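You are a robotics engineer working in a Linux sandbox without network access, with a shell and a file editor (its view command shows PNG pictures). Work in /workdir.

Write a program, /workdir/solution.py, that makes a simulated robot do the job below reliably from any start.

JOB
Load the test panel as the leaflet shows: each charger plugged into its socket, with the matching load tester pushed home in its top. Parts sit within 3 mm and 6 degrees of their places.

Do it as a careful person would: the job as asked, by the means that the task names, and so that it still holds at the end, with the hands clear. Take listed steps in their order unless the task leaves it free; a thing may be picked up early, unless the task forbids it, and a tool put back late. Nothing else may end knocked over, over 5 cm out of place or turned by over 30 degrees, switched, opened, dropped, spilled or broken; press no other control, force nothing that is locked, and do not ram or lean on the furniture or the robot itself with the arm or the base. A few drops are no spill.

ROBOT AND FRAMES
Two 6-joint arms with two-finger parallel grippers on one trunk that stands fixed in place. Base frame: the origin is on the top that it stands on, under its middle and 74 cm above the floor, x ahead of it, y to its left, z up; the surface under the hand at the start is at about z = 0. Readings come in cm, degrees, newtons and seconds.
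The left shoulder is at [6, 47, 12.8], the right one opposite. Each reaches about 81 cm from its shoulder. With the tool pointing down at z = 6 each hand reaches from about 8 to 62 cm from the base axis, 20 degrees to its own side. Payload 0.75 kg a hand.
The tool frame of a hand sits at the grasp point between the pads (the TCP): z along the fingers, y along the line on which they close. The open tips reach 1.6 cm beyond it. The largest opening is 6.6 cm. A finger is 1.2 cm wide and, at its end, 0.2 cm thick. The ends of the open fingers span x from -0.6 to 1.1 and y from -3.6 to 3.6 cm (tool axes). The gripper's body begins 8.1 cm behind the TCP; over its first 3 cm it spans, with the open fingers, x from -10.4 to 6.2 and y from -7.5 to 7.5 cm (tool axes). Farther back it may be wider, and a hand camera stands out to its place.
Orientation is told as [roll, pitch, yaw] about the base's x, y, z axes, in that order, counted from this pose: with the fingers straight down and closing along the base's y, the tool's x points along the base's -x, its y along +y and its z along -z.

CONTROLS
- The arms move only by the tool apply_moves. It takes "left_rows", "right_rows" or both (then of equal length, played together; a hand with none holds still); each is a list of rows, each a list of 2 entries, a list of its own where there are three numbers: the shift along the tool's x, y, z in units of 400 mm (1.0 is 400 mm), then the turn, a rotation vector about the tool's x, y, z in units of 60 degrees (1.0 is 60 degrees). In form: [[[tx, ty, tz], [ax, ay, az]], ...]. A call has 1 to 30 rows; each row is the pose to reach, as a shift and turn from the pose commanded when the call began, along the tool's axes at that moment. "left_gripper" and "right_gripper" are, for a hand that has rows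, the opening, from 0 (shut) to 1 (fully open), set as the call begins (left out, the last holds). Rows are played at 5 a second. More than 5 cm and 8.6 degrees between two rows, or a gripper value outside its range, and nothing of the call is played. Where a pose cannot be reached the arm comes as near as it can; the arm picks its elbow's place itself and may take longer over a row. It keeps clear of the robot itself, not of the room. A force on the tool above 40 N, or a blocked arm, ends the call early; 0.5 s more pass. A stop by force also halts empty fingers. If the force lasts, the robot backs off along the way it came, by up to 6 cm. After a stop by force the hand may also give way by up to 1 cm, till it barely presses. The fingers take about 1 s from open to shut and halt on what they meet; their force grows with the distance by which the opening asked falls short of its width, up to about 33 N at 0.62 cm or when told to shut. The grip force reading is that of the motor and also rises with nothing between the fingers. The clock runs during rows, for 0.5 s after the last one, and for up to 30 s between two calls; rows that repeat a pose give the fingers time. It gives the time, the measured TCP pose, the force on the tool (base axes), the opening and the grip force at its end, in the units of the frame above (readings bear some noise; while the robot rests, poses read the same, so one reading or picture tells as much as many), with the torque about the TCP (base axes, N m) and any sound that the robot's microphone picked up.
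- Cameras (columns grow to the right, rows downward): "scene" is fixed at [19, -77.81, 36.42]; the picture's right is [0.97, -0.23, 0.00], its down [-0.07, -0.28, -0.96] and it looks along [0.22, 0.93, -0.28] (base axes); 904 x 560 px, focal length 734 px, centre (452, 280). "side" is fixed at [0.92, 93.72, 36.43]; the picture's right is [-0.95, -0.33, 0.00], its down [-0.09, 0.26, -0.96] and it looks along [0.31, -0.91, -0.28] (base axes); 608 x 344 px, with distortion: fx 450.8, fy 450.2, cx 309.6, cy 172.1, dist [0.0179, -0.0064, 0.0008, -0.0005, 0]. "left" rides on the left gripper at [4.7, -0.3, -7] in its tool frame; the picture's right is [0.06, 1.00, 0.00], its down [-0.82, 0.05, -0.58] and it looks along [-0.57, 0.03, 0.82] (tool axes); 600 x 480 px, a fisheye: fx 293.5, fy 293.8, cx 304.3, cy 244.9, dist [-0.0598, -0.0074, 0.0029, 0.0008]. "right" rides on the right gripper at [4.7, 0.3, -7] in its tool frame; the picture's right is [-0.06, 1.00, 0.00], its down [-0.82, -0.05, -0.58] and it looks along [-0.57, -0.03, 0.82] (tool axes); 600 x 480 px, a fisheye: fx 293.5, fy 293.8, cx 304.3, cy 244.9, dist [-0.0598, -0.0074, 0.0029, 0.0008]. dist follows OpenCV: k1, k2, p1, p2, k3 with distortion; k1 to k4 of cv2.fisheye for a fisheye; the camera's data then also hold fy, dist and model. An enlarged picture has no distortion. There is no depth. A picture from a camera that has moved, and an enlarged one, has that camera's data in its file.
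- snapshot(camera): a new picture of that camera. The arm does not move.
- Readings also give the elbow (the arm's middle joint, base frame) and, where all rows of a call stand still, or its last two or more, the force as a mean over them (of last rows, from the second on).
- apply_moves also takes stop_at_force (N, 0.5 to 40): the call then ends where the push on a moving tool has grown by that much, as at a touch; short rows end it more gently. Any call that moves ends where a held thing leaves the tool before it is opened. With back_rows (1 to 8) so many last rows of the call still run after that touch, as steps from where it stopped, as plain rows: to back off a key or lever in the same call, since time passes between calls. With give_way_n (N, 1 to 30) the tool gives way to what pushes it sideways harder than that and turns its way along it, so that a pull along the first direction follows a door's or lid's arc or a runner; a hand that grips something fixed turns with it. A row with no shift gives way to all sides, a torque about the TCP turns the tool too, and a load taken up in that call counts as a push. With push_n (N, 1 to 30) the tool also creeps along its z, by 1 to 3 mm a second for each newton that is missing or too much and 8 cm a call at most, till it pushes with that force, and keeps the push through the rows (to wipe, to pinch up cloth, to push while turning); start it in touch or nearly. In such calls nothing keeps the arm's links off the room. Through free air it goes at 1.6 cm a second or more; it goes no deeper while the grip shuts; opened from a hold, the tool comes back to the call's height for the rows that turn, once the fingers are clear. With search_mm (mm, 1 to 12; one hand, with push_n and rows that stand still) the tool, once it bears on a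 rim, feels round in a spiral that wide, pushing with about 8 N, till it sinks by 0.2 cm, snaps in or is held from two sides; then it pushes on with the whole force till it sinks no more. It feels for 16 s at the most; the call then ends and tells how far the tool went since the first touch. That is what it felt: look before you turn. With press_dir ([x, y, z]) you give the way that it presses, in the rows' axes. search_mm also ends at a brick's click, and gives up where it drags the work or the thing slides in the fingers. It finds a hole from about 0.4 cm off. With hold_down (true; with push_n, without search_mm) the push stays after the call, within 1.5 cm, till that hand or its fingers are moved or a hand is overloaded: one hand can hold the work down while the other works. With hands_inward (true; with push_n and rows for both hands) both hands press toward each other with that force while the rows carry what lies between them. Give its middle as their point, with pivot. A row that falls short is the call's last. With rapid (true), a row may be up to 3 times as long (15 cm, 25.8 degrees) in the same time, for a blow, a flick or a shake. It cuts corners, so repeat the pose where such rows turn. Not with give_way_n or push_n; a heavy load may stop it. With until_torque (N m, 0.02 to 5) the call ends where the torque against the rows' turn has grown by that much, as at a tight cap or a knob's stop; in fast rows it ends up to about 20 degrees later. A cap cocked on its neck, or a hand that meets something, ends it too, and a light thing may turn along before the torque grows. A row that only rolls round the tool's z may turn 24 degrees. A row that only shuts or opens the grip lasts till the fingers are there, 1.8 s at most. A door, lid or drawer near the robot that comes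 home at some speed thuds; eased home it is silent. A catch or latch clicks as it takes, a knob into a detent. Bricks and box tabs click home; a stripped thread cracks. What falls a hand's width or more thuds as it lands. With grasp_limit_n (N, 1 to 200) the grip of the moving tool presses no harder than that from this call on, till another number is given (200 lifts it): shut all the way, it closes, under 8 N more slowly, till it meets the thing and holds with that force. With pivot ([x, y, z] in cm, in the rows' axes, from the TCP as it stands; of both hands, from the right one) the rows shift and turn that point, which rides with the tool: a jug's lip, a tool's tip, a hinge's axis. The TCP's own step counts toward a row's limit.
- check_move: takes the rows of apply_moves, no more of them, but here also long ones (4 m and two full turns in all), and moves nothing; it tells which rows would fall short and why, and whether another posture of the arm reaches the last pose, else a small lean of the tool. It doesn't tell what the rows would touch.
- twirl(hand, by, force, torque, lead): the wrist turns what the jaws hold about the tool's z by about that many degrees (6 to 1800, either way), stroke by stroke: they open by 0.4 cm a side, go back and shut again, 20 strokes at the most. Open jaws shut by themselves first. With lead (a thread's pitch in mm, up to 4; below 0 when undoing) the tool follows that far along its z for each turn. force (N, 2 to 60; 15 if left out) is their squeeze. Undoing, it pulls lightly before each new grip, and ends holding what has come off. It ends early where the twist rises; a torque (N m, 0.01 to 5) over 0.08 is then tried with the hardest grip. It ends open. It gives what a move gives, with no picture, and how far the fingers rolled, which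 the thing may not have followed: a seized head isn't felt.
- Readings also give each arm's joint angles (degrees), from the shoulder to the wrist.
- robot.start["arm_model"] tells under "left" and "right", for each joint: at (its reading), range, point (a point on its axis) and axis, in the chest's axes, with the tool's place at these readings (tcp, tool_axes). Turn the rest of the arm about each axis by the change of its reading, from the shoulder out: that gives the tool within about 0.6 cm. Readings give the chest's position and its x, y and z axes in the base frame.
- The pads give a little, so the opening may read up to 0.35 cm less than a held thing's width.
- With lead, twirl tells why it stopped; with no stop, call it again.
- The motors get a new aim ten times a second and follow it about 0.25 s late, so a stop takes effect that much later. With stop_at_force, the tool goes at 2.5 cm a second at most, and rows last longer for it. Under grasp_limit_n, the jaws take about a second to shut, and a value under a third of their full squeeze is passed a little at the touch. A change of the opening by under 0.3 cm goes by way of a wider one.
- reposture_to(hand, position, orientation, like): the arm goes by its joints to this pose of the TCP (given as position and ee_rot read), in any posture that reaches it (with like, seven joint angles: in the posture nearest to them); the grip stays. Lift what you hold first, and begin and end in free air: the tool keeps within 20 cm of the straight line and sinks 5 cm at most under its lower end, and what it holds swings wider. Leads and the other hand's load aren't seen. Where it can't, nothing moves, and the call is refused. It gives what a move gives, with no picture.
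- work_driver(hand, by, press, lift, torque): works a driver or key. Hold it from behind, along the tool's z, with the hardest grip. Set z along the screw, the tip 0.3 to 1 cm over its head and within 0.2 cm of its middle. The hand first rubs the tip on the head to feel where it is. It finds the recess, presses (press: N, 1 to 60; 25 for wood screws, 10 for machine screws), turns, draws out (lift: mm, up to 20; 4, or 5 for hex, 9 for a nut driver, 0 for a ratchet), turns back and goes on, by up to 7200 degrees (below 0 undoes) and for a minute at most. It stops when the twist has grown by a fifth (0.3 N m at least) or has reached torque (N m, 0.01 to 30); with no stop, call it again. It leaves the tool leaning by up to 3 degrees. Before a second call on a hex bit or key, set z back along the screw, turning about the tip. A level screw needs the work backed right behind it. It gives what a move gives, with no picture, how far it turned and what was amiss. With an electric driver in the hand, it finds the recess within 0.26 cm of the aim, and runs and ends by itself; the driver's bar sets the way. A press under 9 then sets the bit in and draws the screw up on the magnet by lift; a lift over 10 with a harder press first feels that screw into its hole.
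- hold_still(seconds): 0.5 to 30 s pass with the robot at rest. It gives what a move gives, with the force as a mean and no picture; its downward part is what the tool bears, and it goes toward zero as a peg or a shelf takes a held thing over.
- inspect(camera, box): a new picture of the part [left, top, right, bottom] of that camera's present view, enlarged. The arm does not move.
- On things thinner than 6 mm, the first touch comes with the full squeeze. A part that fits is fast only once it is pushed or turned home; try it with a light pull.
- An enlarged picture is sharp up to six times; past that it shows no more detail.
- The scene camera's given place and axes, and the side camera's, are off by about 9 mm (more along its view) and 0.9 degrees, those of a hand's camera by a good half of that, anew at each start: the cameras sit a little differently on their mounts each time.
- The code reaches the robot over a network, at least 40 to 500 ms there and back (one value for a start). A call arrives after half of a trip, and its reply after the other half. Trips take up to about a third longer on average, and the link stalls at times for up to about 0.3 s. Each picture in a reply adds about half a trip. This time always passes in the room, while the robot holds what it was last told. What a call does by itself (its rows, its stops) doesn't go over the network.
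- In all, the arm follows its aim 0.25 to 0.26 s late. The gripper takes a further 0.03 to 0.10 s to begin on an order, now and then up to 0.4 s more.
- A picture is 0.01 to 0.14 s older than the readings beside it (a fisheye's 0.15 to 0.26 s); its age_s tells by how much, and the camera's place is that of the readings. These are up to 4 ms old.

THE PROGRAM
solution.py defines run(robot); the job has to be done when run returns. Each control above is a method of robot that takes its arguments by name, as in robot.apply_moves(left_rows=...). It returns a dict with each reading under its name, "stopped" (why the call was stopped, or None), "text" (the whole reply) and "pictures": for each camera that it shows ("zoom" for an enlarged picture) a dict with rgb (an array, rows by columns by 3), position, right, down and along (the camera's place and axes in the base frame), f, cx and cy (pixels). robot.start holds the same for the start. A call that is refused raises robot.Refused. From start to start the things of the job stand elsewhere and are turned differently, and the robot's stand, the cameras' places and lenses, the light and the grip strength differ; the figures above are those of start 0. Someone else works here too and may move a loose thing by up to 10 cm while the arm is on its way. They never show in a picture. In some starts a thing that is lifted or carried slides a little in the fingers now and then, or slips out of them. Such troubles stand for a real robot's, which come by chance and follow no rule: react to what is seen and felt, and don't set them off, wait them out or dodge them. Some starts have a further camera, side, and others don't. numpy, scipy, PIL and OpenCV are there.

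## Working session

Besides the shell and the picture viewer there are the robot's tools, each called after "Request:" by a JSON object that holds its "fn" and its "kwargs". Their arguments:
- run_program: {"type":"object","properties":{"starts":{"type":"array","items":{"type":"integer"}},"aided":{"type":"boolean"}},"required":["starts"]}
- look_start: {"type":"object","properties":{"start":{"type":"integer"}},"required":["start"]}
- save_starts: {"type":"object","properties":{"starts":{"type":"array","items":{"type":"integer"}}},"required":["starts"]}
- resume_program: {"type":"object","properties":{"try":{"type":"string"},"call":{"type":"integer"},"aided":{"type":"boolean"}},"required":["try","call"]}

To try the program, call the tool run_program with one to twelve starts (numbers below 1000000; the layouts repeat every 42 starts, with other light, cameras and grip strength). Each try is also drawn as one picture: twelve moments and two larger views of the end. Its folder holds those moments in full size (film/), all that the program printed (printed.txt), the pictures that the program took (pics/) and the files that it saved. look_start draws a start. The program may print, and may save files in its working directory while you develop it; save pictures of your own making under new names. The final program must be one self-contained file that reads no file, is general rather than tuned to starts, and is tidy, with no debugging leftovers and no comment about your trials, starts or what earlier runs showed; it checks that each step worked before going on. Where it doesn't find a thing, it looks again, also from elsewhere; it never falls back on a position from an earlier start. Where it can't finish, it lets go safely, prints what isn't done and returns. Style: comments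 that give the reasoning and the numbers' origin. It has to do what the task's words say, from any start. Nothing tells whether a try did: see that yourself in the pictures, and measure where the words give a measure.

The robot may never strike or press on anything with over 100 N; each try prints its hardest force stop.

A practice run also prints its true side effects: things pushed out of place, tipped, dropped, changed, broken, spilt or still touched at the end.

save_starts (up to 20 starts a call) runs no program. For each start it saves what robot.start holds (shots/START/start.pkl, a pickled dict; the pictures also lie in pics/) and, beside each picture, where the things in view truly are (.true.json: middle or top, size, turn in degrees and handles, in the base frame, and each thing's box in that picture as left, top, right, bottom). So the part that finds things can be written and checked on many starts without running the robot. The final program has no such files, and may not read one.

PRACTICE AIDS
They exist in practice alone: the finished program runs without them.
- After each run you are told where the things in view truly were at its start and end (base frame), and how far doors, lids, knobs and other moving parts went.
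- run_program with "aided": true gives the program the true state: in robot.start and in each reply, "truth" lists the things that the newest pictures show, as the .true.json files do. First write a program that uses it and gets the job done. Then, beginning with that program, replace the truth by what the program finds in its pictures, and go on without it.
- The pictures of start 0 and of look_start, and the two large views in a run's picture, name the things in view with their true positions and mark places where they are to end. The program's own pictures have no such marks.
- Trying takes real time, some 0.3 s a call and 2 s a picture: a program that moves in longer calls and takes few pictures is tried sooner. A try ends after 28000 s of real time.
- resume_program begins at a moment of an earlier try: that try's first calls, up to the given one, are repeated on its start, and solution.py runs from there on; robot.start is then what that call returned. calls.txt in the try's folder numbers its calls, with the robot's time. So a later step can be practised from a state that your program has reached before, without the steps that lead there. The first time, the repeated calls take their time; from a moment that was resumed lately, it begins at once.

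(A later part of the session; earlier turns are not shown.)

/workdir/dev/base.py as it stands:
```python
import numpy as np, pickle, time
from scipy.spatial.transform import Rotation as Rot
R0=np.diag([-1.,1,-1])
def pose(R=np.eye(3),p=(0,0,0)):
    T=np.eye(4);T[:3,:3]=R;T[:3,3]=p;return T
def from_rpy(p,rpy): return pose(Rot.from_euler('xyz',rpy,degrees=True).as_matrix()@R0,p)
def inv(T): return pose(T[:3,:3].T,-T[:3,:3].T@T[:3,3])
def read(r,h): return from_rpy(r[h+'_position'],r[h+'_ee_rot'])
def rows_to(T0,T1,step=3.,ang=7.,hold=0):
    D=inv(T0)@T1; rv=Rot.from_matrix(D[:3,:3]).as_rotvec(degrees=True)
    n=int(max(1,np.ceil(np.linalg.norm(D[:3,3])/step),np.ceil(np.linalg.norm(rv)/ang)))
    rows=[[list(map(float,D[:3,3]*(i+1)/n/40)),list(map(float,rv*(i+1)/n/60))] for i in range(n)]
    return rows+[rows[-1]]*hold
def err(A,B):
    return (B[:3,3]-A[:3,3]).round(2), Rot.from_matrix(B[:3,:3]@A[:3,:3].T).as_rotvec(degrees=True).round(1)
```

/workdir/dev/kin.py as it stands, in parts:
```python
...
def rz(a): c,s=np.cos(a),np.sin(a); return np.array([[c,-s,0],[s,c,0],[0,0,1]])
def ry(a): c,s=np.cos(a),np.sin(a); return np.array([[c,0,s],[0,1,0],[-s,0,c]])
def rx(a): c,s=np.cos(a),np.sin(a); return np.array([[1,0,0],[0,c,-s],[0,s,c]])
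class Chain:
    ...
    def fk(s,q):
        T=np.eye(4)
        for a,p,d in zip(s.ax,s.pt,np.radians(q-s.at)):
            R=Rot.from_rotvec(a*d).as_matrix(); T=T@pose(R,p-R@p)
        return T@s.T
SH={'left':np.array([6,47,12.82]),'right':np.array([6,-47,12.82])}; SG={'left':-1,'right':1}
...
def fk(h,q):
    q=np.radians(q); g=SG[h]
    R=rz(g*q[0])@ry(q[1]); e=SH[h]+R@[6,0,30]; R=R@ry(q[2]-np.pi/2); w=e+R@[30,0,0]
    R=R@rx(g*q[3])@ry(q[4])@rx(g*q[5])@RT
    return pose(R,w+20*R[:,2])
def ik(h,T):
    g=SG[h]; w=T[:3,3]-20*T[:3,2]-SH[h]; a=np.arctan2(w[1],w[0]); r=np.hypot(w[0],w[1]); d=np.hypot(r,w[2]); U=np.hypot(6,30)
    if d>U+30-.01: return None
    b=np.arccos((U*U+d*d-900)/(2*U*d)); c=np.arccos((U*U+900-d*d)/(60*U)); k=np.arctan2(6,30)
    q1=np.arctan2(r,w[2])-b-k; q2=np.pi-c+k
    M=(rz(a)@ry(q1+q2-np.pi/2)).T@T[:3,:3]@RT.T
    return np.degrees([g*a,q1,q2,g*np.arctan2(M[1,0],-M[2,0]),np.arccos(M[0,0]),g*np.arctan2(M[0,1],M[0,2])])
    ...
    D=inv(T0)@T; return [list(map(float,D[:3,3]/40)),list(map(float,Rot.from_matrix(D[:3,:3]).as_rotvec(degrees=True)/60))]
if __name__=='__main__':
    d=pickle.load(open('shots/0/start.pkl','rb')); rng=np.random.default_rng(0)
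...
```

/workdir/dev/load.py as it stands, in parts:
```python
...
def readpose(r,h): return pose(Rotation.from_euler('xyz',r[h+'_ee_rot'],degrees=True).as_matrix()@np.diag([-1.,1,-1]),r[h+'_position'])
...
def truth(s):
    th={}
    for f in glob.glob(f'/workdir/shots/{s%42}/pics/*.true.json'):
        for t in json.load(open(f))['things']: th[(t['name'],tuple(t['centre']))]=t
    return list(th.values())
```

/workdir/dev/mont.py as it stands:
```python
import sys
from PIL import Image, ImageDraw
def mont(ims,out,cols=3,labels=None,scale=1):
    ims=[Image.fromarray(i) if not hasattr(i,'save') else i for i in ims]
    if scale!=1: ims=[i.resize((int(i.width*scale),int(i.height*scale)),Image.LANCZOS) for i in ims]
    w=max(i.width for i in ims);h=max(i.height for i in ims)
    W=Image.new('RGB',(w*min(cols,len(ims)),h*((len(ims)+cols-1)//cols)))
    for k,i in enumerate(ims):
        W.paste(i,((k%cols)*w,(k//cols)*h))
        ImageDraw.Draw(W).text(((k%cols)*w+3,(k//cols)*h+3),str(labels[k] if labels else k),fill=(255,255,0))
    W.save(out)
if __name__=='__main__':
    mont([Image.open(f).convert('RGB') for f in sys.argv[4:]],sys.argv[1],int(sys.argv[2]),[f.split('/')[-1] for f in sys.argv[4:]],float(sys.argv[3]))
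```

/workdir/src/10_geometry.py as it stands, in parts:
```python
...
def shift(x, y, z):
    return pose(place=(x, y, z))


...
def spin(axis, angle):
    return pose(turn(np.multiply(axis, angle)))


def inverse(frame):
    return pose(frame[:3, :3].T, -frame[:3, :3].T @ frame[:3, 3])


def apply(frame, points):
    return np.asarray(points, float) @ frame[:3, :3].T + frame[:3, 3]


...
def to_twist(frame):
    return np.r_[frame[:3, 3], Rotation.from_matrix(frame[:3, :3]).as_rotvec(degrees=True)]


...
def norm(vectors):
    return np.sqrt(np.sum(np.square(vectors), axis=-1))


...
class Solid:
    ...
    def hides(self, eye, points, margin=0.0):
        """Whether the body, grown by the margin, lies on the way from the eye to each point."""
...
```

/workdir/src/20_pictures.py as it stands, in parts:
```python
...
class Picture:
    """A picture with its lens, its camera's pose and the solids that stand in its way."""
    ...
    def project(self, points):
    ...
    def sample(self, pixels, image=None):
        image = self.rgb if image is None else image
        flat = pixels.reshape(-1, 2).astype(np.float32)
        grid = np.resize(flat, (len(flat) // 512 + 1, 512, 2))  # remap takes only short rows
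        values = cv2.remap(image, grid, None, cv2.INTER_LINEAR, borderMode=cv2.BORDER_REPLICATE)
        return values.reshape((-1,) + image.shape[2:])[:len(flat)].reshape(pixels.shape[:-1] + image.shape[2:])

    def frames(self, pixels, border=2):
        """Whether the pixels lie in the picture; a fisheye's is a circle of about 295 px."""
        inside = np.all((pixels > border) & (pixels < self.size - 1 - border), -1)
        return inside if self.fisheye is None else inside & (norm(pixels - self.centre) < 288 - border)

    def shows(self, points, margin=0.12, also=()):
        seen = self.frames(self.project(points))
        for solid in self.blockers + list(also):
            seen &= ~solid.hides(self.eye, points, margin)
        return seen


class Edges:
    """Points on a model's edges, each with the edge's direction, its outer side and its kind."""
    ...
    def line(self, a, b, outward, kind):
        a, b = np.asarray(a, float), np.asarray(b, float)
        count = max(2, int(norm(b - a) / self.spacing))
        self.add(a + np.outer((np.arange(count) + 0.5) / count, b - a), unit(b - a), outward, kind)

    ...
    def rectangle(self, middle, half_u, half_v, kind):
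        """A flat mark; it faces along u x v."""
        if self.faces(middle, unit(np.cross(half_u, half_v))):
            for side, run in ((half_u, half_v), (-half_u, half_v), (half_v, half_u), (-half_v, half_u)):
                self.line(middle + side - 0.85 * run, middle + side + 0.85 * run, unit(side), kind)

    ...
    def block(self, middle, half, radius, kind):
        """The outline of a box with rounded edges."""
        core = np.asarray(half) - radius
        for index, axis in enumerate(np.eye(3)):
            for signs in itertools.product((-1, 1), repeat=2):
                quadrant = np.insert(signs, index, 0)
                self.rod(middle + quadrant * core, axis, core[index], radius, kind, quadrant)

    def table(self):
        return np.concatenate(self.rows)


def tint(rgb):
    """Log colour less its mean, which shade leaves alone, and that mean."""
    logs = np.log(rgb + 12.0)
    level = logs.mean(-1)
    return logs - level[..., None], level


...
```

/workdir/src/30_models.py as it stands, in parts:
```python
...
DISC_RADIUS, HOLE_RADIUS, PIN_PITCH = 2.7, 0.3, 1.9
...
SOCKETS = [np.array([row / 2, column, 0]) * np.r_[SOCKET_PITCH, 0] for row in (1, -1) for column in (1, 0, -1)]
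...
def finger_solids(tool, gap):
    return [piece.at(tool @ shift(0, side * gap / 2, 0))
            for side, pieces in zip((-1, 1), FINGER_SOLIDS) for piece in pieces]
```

View /workdir/pics/m0.png

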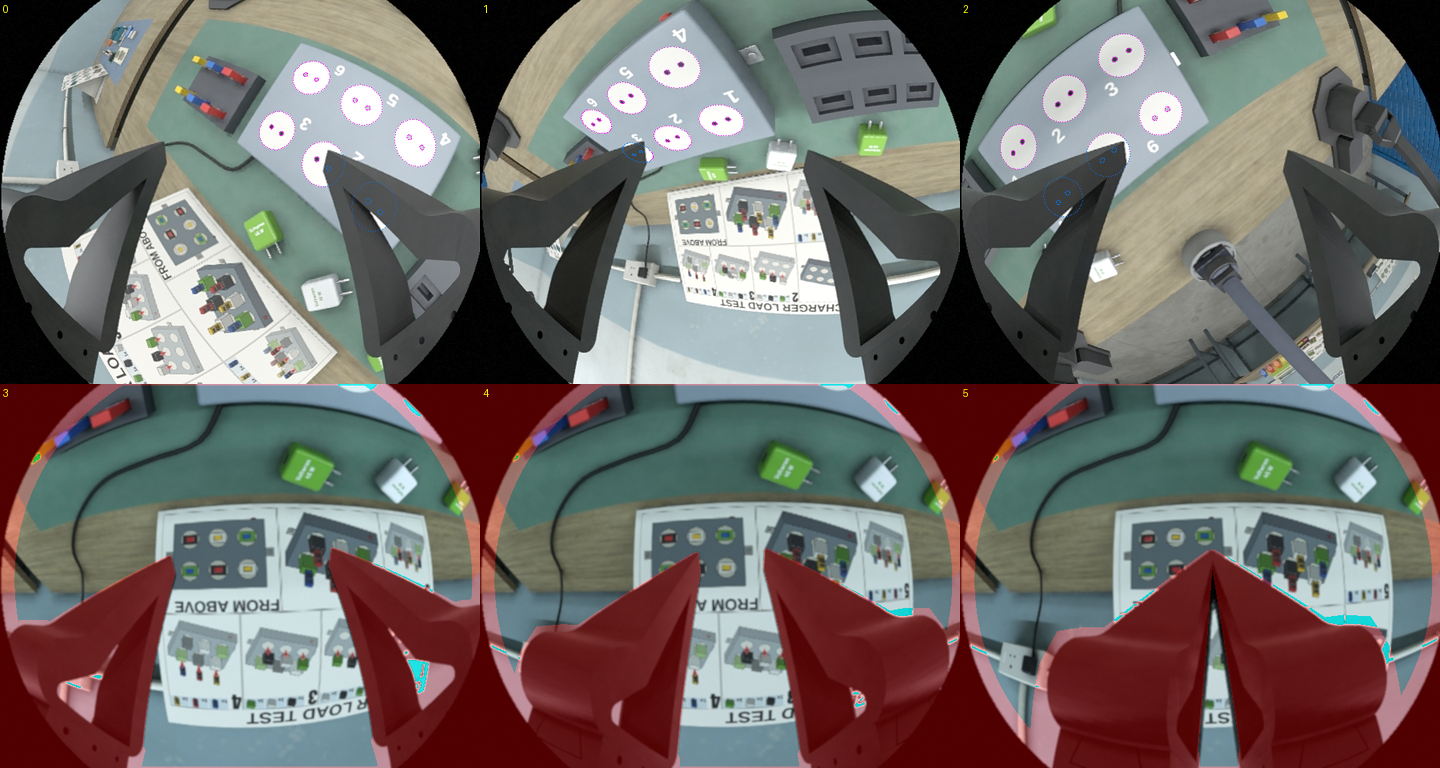

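```bash
cd /workdir; cat > dev/t7.py <<'E'
exec(open('/workdir/dev/load.py').read())
import kin
from scipy.optimize import least_squares
D=pickle.load(open('dev/kin.pkl','rb'))
def chain(h,q):
    g=kin.SG[h]; q=np.radians(q); S=kin.SH[h]
    R1=kin.rz(g*q[0]); R2=R1@kin.ry(q[1]); e=S+R2@[6,0,30]; R3=R2@kin.ry(q[2]-np.pi/2); w=e+R3@[30,0,0]; R4=R3@kin.rx(g*q[3]); R5=R4@kin.ry(q[4])
    ax=np.array([g*Z,R1[:,1],R1[:,1],g*R3[:,0],R4[:,1],g*R5[:,0]]); pt=np.array([S,S,e,w,w,w]); T=kin.fk(h,np.degrees(q))
    ms=[(.8,S+(e-S)*.7,1),(.75,e+(w-e)*.55,2),(.85,apply(T,[-.7,0,-11]),5)]
    tau=np.array([sum(m*9.81*np.cross((c-pt[j])/100,-Z)@ax[j] for m,c,k in ms if j<=k) for j in range(6)])
    return ax,pt,tau,T
def feats(h,r,mode):
    T=readpose(r,h); q=kin.ik(h,T); ax,pt,tau,_=chain(h,q)
    J=np.c_[np.cross(ax,T[:3,3]-pt)*np.pi/180,ax].T
    F=[J]
    if 'g' in mode: F.append((J*tau)[:,1:])
    if 'b' in mode: F.append((J*np.tanh(tau/.05))[:,3:5])
    if 't' in mode: F.append(np.r_[T[:3,:3],np.zeros((3,3))]); F.append(np.r_[np.zeros((3,2)),T[:3,:2]])
    return T,np.concatenate(F,1),tau
for mode in ('','t','gt','gbt'):
  print('mode',mode)
  for st in (0,8,14):
    A=[];b=[]
    for k,h in enumerate(HANDS):
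        for r,Tm,cov,pd in D[st,h][1]:
            T,F,tau=feats(h,r,mode); W=shift(33,1,4.4)@Tm
            e=np.r_[W[:3,3]-T[:3,3],Rotation.from_matrix(W[:3,:3]@T[:3,:3].T).as_rotvec(degrees=True)]
            Pn=np.zeros((6,4)); Pn[:3,:3]=-np.eye(3); Pn[:3,3]=-np.cross(Z,W[:3,3]-[33,1,4.4])*np.pi/180; Pn[5,3]=-1
            w=np.diag([1/.1]*3+[1/.25]*3); A.append(w@np.c_[Pn,F*(k==0),F*(k==1)]); b.append(w@e)
    A=np.concatenate(A);b=np.concatenate(b); n=A.shape[1]
    x=np.linalg.solve(A.T@A+np.eye(n)/9,A.T@b); r=(A@x-b).reshape(-1,6)*([.1]*3+[.25]*3)
    print(st,'rms',r.std(0),'panel',x[:4]); 
    if mode in('gt','gbt'): print(x[4:].reshape(2,-1))
E
python3 dev/t7.py
```

```text
mode 
0 rms [0.06 0.06 0.09 0.55 0.56 0.32] panel [-0.28  0.46  0.86  0.24]
8 rms [0.06 0.06 0.07 0.25 0.26 0.16] panel [-0.37 -0.13  0.71  0.35]
14 rms [0.05 0.07 0.07 0.24 0.27 0.16] panel [0.05 0.13 0.63 0.17]
mode t
0 rms [0.05 0.06 0.09 0.13 0.15 0.1 ] panel [-0.3   0.47  0.79  0.18]
8 rms [0.06 0.05 0.06 0.13 0.14 0.09] panel [-0.43 -0.09  0.79  0.37]
14 rms [0.04 0.05 0.07 0.11 0.12 0.05] panel [0.05 0.15 0.53 0.11]
mode gt
0 rms [0.06 0.05 0.09 0.13 0.12 0.1 ] panel [-0.32  0.49  0.75  0.19]
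[[ 0.63 -0.6   0.22 -2.61  0.93 -0.23  0.03  0.03  0.35  0.06  0.66  0.05  0.03  0.01  0.29  0.66]
 [-0.51 -0.57  0.73  3.32 -0.43 -1.62 -0.02 -0.2   0.28 -0.37  0.    0.03 -0.01  0.06  0.02  0.95]]
8 rms [0.06 0.04 0.06 0.12 0.12 0.09] panel [-0.47 -0.12  0.78  0.34]
[[-1.36 -0.1   0.13  3.65  2.39 -0.05 -0.   -0.08 -0.04 -0.41  0.09  0.02  0.03 -0.17  0.21 -0.19]
 [ 0.78 -0.8   1.22 -1.08 -0.38 -0.13  0.01 -0.16  0.43 -0.    0.98  0.03  0.   -0.01  0.05  0.37]]
14 rms [0.05 0.05 0.06 0.1  0.11 0.05] panel [0.07 0.15 0.53 0.12]
[[-0.37  0.49 -0.47 -0.19  0.98 -1.97  0.    0.09 -0.19 -0.03  0.1   0.    0.01  0.01 -0.15  0.16]
 [ 0.11 -0.01 -0.61  0.18 -0.83  1.54 -0.    0.2   0.07  0.02  0.12 -0.   -0.    0.15 -0.06  0.47]]
mode gbt
0 rms [0.06 0.05 0.09 0.13 0.11 0.1 ] panel [-0.32  0.49  0.75  0.19]
[[ 0.62 -0.6   0.22 -2.6   0.91 -0.26  0.03  0.04  0.15 -0.16  0.6   0.07  0.08  0.05  0.03  0.02  0.28  0.66]
 [-0.51 -0.57  0.54  3.32 -0.44 -1.62 -0.02 -0.15  0.51 -0.5  -0.23 -0.08  0.04  0.03 -0.01  0.07  0.02  0.95]]
8 rms [0.06 0.04 0.06 0.12 0.12 0.09] panel [-0.47 -0.12  0.78  0.34]
[[-1.36 -0.09  0.13  3.65  2.38 -0.06 -0.   -0.08 -0.14 -0.51  0.11  0.03  0.04  0.02  0.03 -0.17  0.21 -0.19]
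 [ 0.78 -0.8   1.22 -1.08 -0.38 -0.13  0.01 -0.16  0.42 -0.01  0.99  0.    0.    0.03  0.   -0.01  0.05  0.37]]
14 rms [0.04 0.05 0.06 0.11 0.11 0.05] panel [0.06 0.15 0.53 0.12]
[[-0.36  0.48 -0.39 -0.19  0.99 -1.96  0.01  0.06 -0.12  0.28  0.11 -0.02 -0.1   0.    0.01  0.01 -0.14  0.15]
 [ 0.12 -0.02 -0.64  0.18 -0.84  1.55 -0.    0.21  0.1  -0.04  0.09 -0.01  0.02 -0.   -0.    0.15 -0.06  0.47]]
```

```bash
cd /workdir; cat >> src/30_models.py <<'E'


class PartModel(Model):
    """A charger or a tester. Its frame sits in the middle of its body and, once it is seated,
    has the panel's axes: x across its thickness, y across its width, z up."""

    def __init__(self, half, radius, stem):
        self.half, self.radius, self.stem = np.array(half), radius, stem
        self.body = box(-self.half, self.half)
        self.core = box(0.1 - self.half, self.half - 0.1)
        self.tip = -(self.half[2] + stem) * Z
        self.skin = np.array([p for p in itertools.product((-1, -0.7, -0.35, 0, 0.35, 0.7, 1), repeat=3)
                              if np.sum(np.abs(p) == 1) == 1]) * self.half

    def edges(self, eye):
        outline, marks = Edges(eye), Edges(eye, 0.08)
        outline.block(np.zeros(3), self.half, self.radius, BODY)
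        self.add_marks(marks)
        rows = marks.table()
        return np.concatenate([outline.table(), rows[~self.core.hides(eye, rows[:, :3], 0.05)]])

    def likeness(self, picture, frame):
        points = self.skin[~self.core.hides(apply(inverse(frame), picture.eye), self.skin)]
        points = apply(frame, points)
        points = points[picture.shows(points)]
        if len(points) < 5:
            return None
        colours = picture.sample(picture.project(points))
        typical = colours[PAINTS[self.colour](colours) > 0.5]
        hue, level = tint(np.median(typical if len(typical) > 4 else colours, 0))

        def rate(rgb):
            other_hue, other_level = tint(rgb)
            slack = 0.14 + 0.3 * norm(hue)
            return np.exp(-0.5 * (norm(other_hue - hue) / slack) ** 2 - 0.5 * ((other_level - level) / 0.75) ** 2)
        return rate


class ChargerModel(PartModel):
    PORT = np.array([0.37, 0.76])

    def __init__(self, colour):
        super().__init__((1.4, 2.2, 2.5), 0.4, 1.9)
        self.colour = colour

    def add_marks(self, edges):
        edges.rectangle(self.half[2] * Z, self.PORT[0] * X, self.PORT[1] * Y,
                        BRIGHT if self.colour == "black" else DARK)
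        edges.spacing = 0.2
        for side in (-1, 1):
            edges.rod(self.tip + side * PIN_PITCH / 2 * Y + 0.95 * Z, Z, 0.7, 0.2, ANY)


class TesterModel(PartModel):
    PLUG = np.array([0.225, 0.6])
    LABEL = (1.2, 0.8, 0.5)

    def __init__(self, colour):
        super().__init__((0.65, 1.1, 2.45), 0.2, 1.2)
        self.colour = colour

    def add_marks(self, edges):
        height, half_width, half_height = self.LABEL
        edges.rectangle(height * Z - self.half[0] * X, half_height * Z, half_width * Y, DARK)
        edges.block(self.tip + self.stem / 2 * Z, np.r_[self.PLUG, self.stem / 2], 0.03, ANY)


def ramp(value, low, high):
    return np.clip((value - low) / (high - low), 0, 1)


def lead(rgb, a, b):
    """By how much colour channel a exceeds channel b, as a log ratio."""
    return np.log((rgb[..., a] + 12.0) / (rgb[..., b] + 12.0))


PAINTS = {
    "green": lambda c: np.minimum(ramp(lead(c, 1, 2), 0.35, 0.65), ramp(lead(c, 1, 0), 0.1, 0.25)),
    "white": lambda c: np.minimum(ramp(norm(tint(c)[0]), 0.24, 0.14), ramp(c.mean(-1), 90, 140)),
    "black": lambda c: np.minimum(ramp(norm(tint(c)[0]), 0.24, 0.14), ramp(c.mean(-1), 75, 50)),
    "red": lambda c: ramp(lead(c, 0, 1), 0.4, 0.7),
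    "yellow": lambda c: np.minimum(ramp(lead(c, 1, 2), 0.5, 0.8), ramp(lead(c, 0, 1), -0.15, -0.02)),
    "blue": lambda c: np.minimum(ramp(lead(c, 2, 0), 0.45, 0.75), ramp(lead(c, 2, 1), 0.15, 0.3)),
}
E
cat > dev/t8.py <<'E'
exec(open('/workdir/dev/load.py').read())
D=pickle.load(open('dev/kin.pkl','rb'))
def pics(st):
    o=[]
    for h in HANDS:
        eye,R=D[st,h]
        for r,T,cov,pd in R: o.append(Picture(pd,T@eye,finger_solids(T,6.6)))
    return o
class Slab(Model):
    def __init__(s,half,h): s.half=np.array(half); s.h=h
    def edges(s,eye):
        e=Edges(eye,.5); e.block(-s.h/2*Z,np.r_[s.half,s.h/2],.03,ANY); return e.table()
if __name__=='__main__':
  ims=[]
  for st in (8,14):
    P=pics(st); off=np.array([32.8,1.1,5.0])
    for t in truth(st):
        c=np.array(t['centre'])-off; col=t['name'].split()[0]
        if 'tester' in t['name']: m=TesterModel(col); gs=[shift(*c)@shift(0,0,.6)]
        elif 'charger' in t['name']:
            m=ChargerModel(col); gs=[shift(*c)@spin(Z,t['yaw']-90+a)@spin(Y,90)@shift(0,0,.95) for a in (0,180)]
        else: continue
        Q=sorted([p for p in P if p.shows(c[None],1.)[0] and p.frames(p.project(c),40)],key=lambda p:norm(p.eye-c))[:10]
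        f=max((fit(Q,m,g,g,[1,1,1,5,5,5],[1,.7,.4,.2,.15]) for g in gs),key=lambda f:f.support)
        cc=apply(f.frame,[0,0,-m.stem/2]); print(st,t['name'],len(Q),round(f.support,2),cc,'panel at',np.array(t['centre'])-cc, to_twist(f.frame)[3:] if 'tester' in t['name'] else (f.frame[2,1:3]*57.3))
  P=pics(14); out=[]
  for z in (0,-2):
    X_,Y_=np.meshgrid(np.arange(16,-16,-1/14),np.arange(45,-40,-1/14),indexing='ij'); W=np.stack([X_,Y_,0*X_+z],-1).reshape(-1,3)
    acc=[]
    for p in P:
        v=p.sample(p.project(W)); v/=np.median(p.sample(p.project(np.array(SOCKETS)+[3.5,0,0]))[:,1])/150; v[~p.shows(W)|(norm(W-p.eye)>45)]=np.nan; acc.append(v.astype(np.float16))
    im=np.nan_to_num(np.nanmedian(np.array(acc,np.float32),0)).clip(0,255).reshape(X_.shape+(3,)).astype(np.uint8).copy()
    for x in range(-15,16,5): cv2.line(im,(0,(16-x)*14),(2000,(16-x)*14),(255,0,0),1)
    for y in range(-40,46,5): cv2.line(im,((45-y)*14,0),((45-y)*14,600),(255,0,0),1)
    out.append(im)
  mont(out,'pics/m0.png',1)
E
time python3 dev/t8.py 2>/dev/null
```

```text
8 white fast charger 10 0.7 [-19.25  13.76  -3.59] panel at [33.05  0.94  4.99] [-0.94 -0.55]
8 yellow load tester 10 0.59 [  7.73 -31.8   -1.15] panel at [32.87  1.    4.95] [-1.81 -3.43  3.87]
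8 black fast charger 10 0.52 [-20.32  30.91  -3.76] panel at [33.12  0.79  5.16] [-7.93  0.92]
8 red load tester 10 0.6 [  7.83 -21.37  -1.25] panel at [32.77  1.17  5.05] [-3.76 -5.37  3.33]
8 green fast charger 10 0.66 [18.3  -1.66 -3.61] panel at [33.    0.96  5.01] [ 0.21 -1.98]
8 blue load tester 10 0.57 [  7.76 -26.67  -1.22] panel at [32.84  1.17  5.02] [-4.44 -3.57  3.01]
8 green fast charger 10 0.7 [17.24 26.35 -3.71] panel at [32.96  0.95  5.11] [-0.37 -0.16]
8 blue load tester 10 0.49 [  0.54 -26.47  -1.23] panel at [32.86  0.97  5.03] [ 1.11 -3.39  0.11]
8 white fast charger 10 0.73 [17.4  10.98 -3.55] panel at [33.    0.92  4.95] [-1.99 -0.11]
8 yellow load tester 7 0.51 [  0.46 -31.71  -1.12] panel at [32.94  0.91  4.92] [ 0.81 -1.87  0.55]
8 black fast charger 10 0.65 [-11.68  19.34  -3.58] panel at [32.98  0.96  4.98] [ 3.01 -2.5 ]
8 red load tester 10 0.61 [  0.41 -21.29  -1.18] panel at [32.99  1.09  4.98] [-2.   -0.27 -0.83]
14 white fast charger 10 0.75 [-13.01  32.44  -3.46] panel at [33.01  1.16  4.86] [5.38 0.03]
14 yellow load tester 8 0.62 [  7.64 -31.81  -1.15] panel at [32.96  1.01  4.95] [-1.88 -1.2   2.81]
14 black fast charger 10 0.58 [-13.9   16.73  -3.58] panel at [33.    0.97  4.98] [-3.29 -0.95]
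14 red load tester 10 0.66 [  7.77 -21.33  -1.2 ] panel at [32.83  1.13  5.  ] [-3.24 -4.42  2.47]
14 green fast charger 10 0.54 [14.85 10.86 -3.62] panel at [33.05  1.04  5.02] [ 1.   -0.84]
14 blue load tester 10 0.6 [  7.76 -26.67  -1.2 ] panel at [32.84  1.17  5.  ] [-4.48 -4.36  1.36]
14 green fast charger 10 0.69 [16.32  1.45 -3.6 ] panel at [33.08  1.05  5.  ] [-0.21 -1.27]
14 blue load tester 10 0.51 [  0.44 -26.5   -1.23] panel at [32.96  1.    5.03] [ 1.07 -1.    1.  ]
14 white fast charger 10 0.68 [13.26 19.98 -3.55] panel at [33.04  1.02  4.95] [-1.29 -1.03]
14 yellow load tester 9 0.5 [  0.44 -31.81  -1.14] panel at [32.96  1.01  4.94] [-1.38 -1.61  1.34]
14 black fast charger 10 0.69 [22.86 26.97 -3.74] panel at [33.04  0.93  5.14] [-0.9   2.62]
14 red load tester 10 0.64 [  0.38 -21.28  -1.2 ] panel at [33.02  1.08  5.  ] [-1.48  0.21 -0.74]
real	3m14.023s
user	2m47.801s
sys	1m33.741s
```

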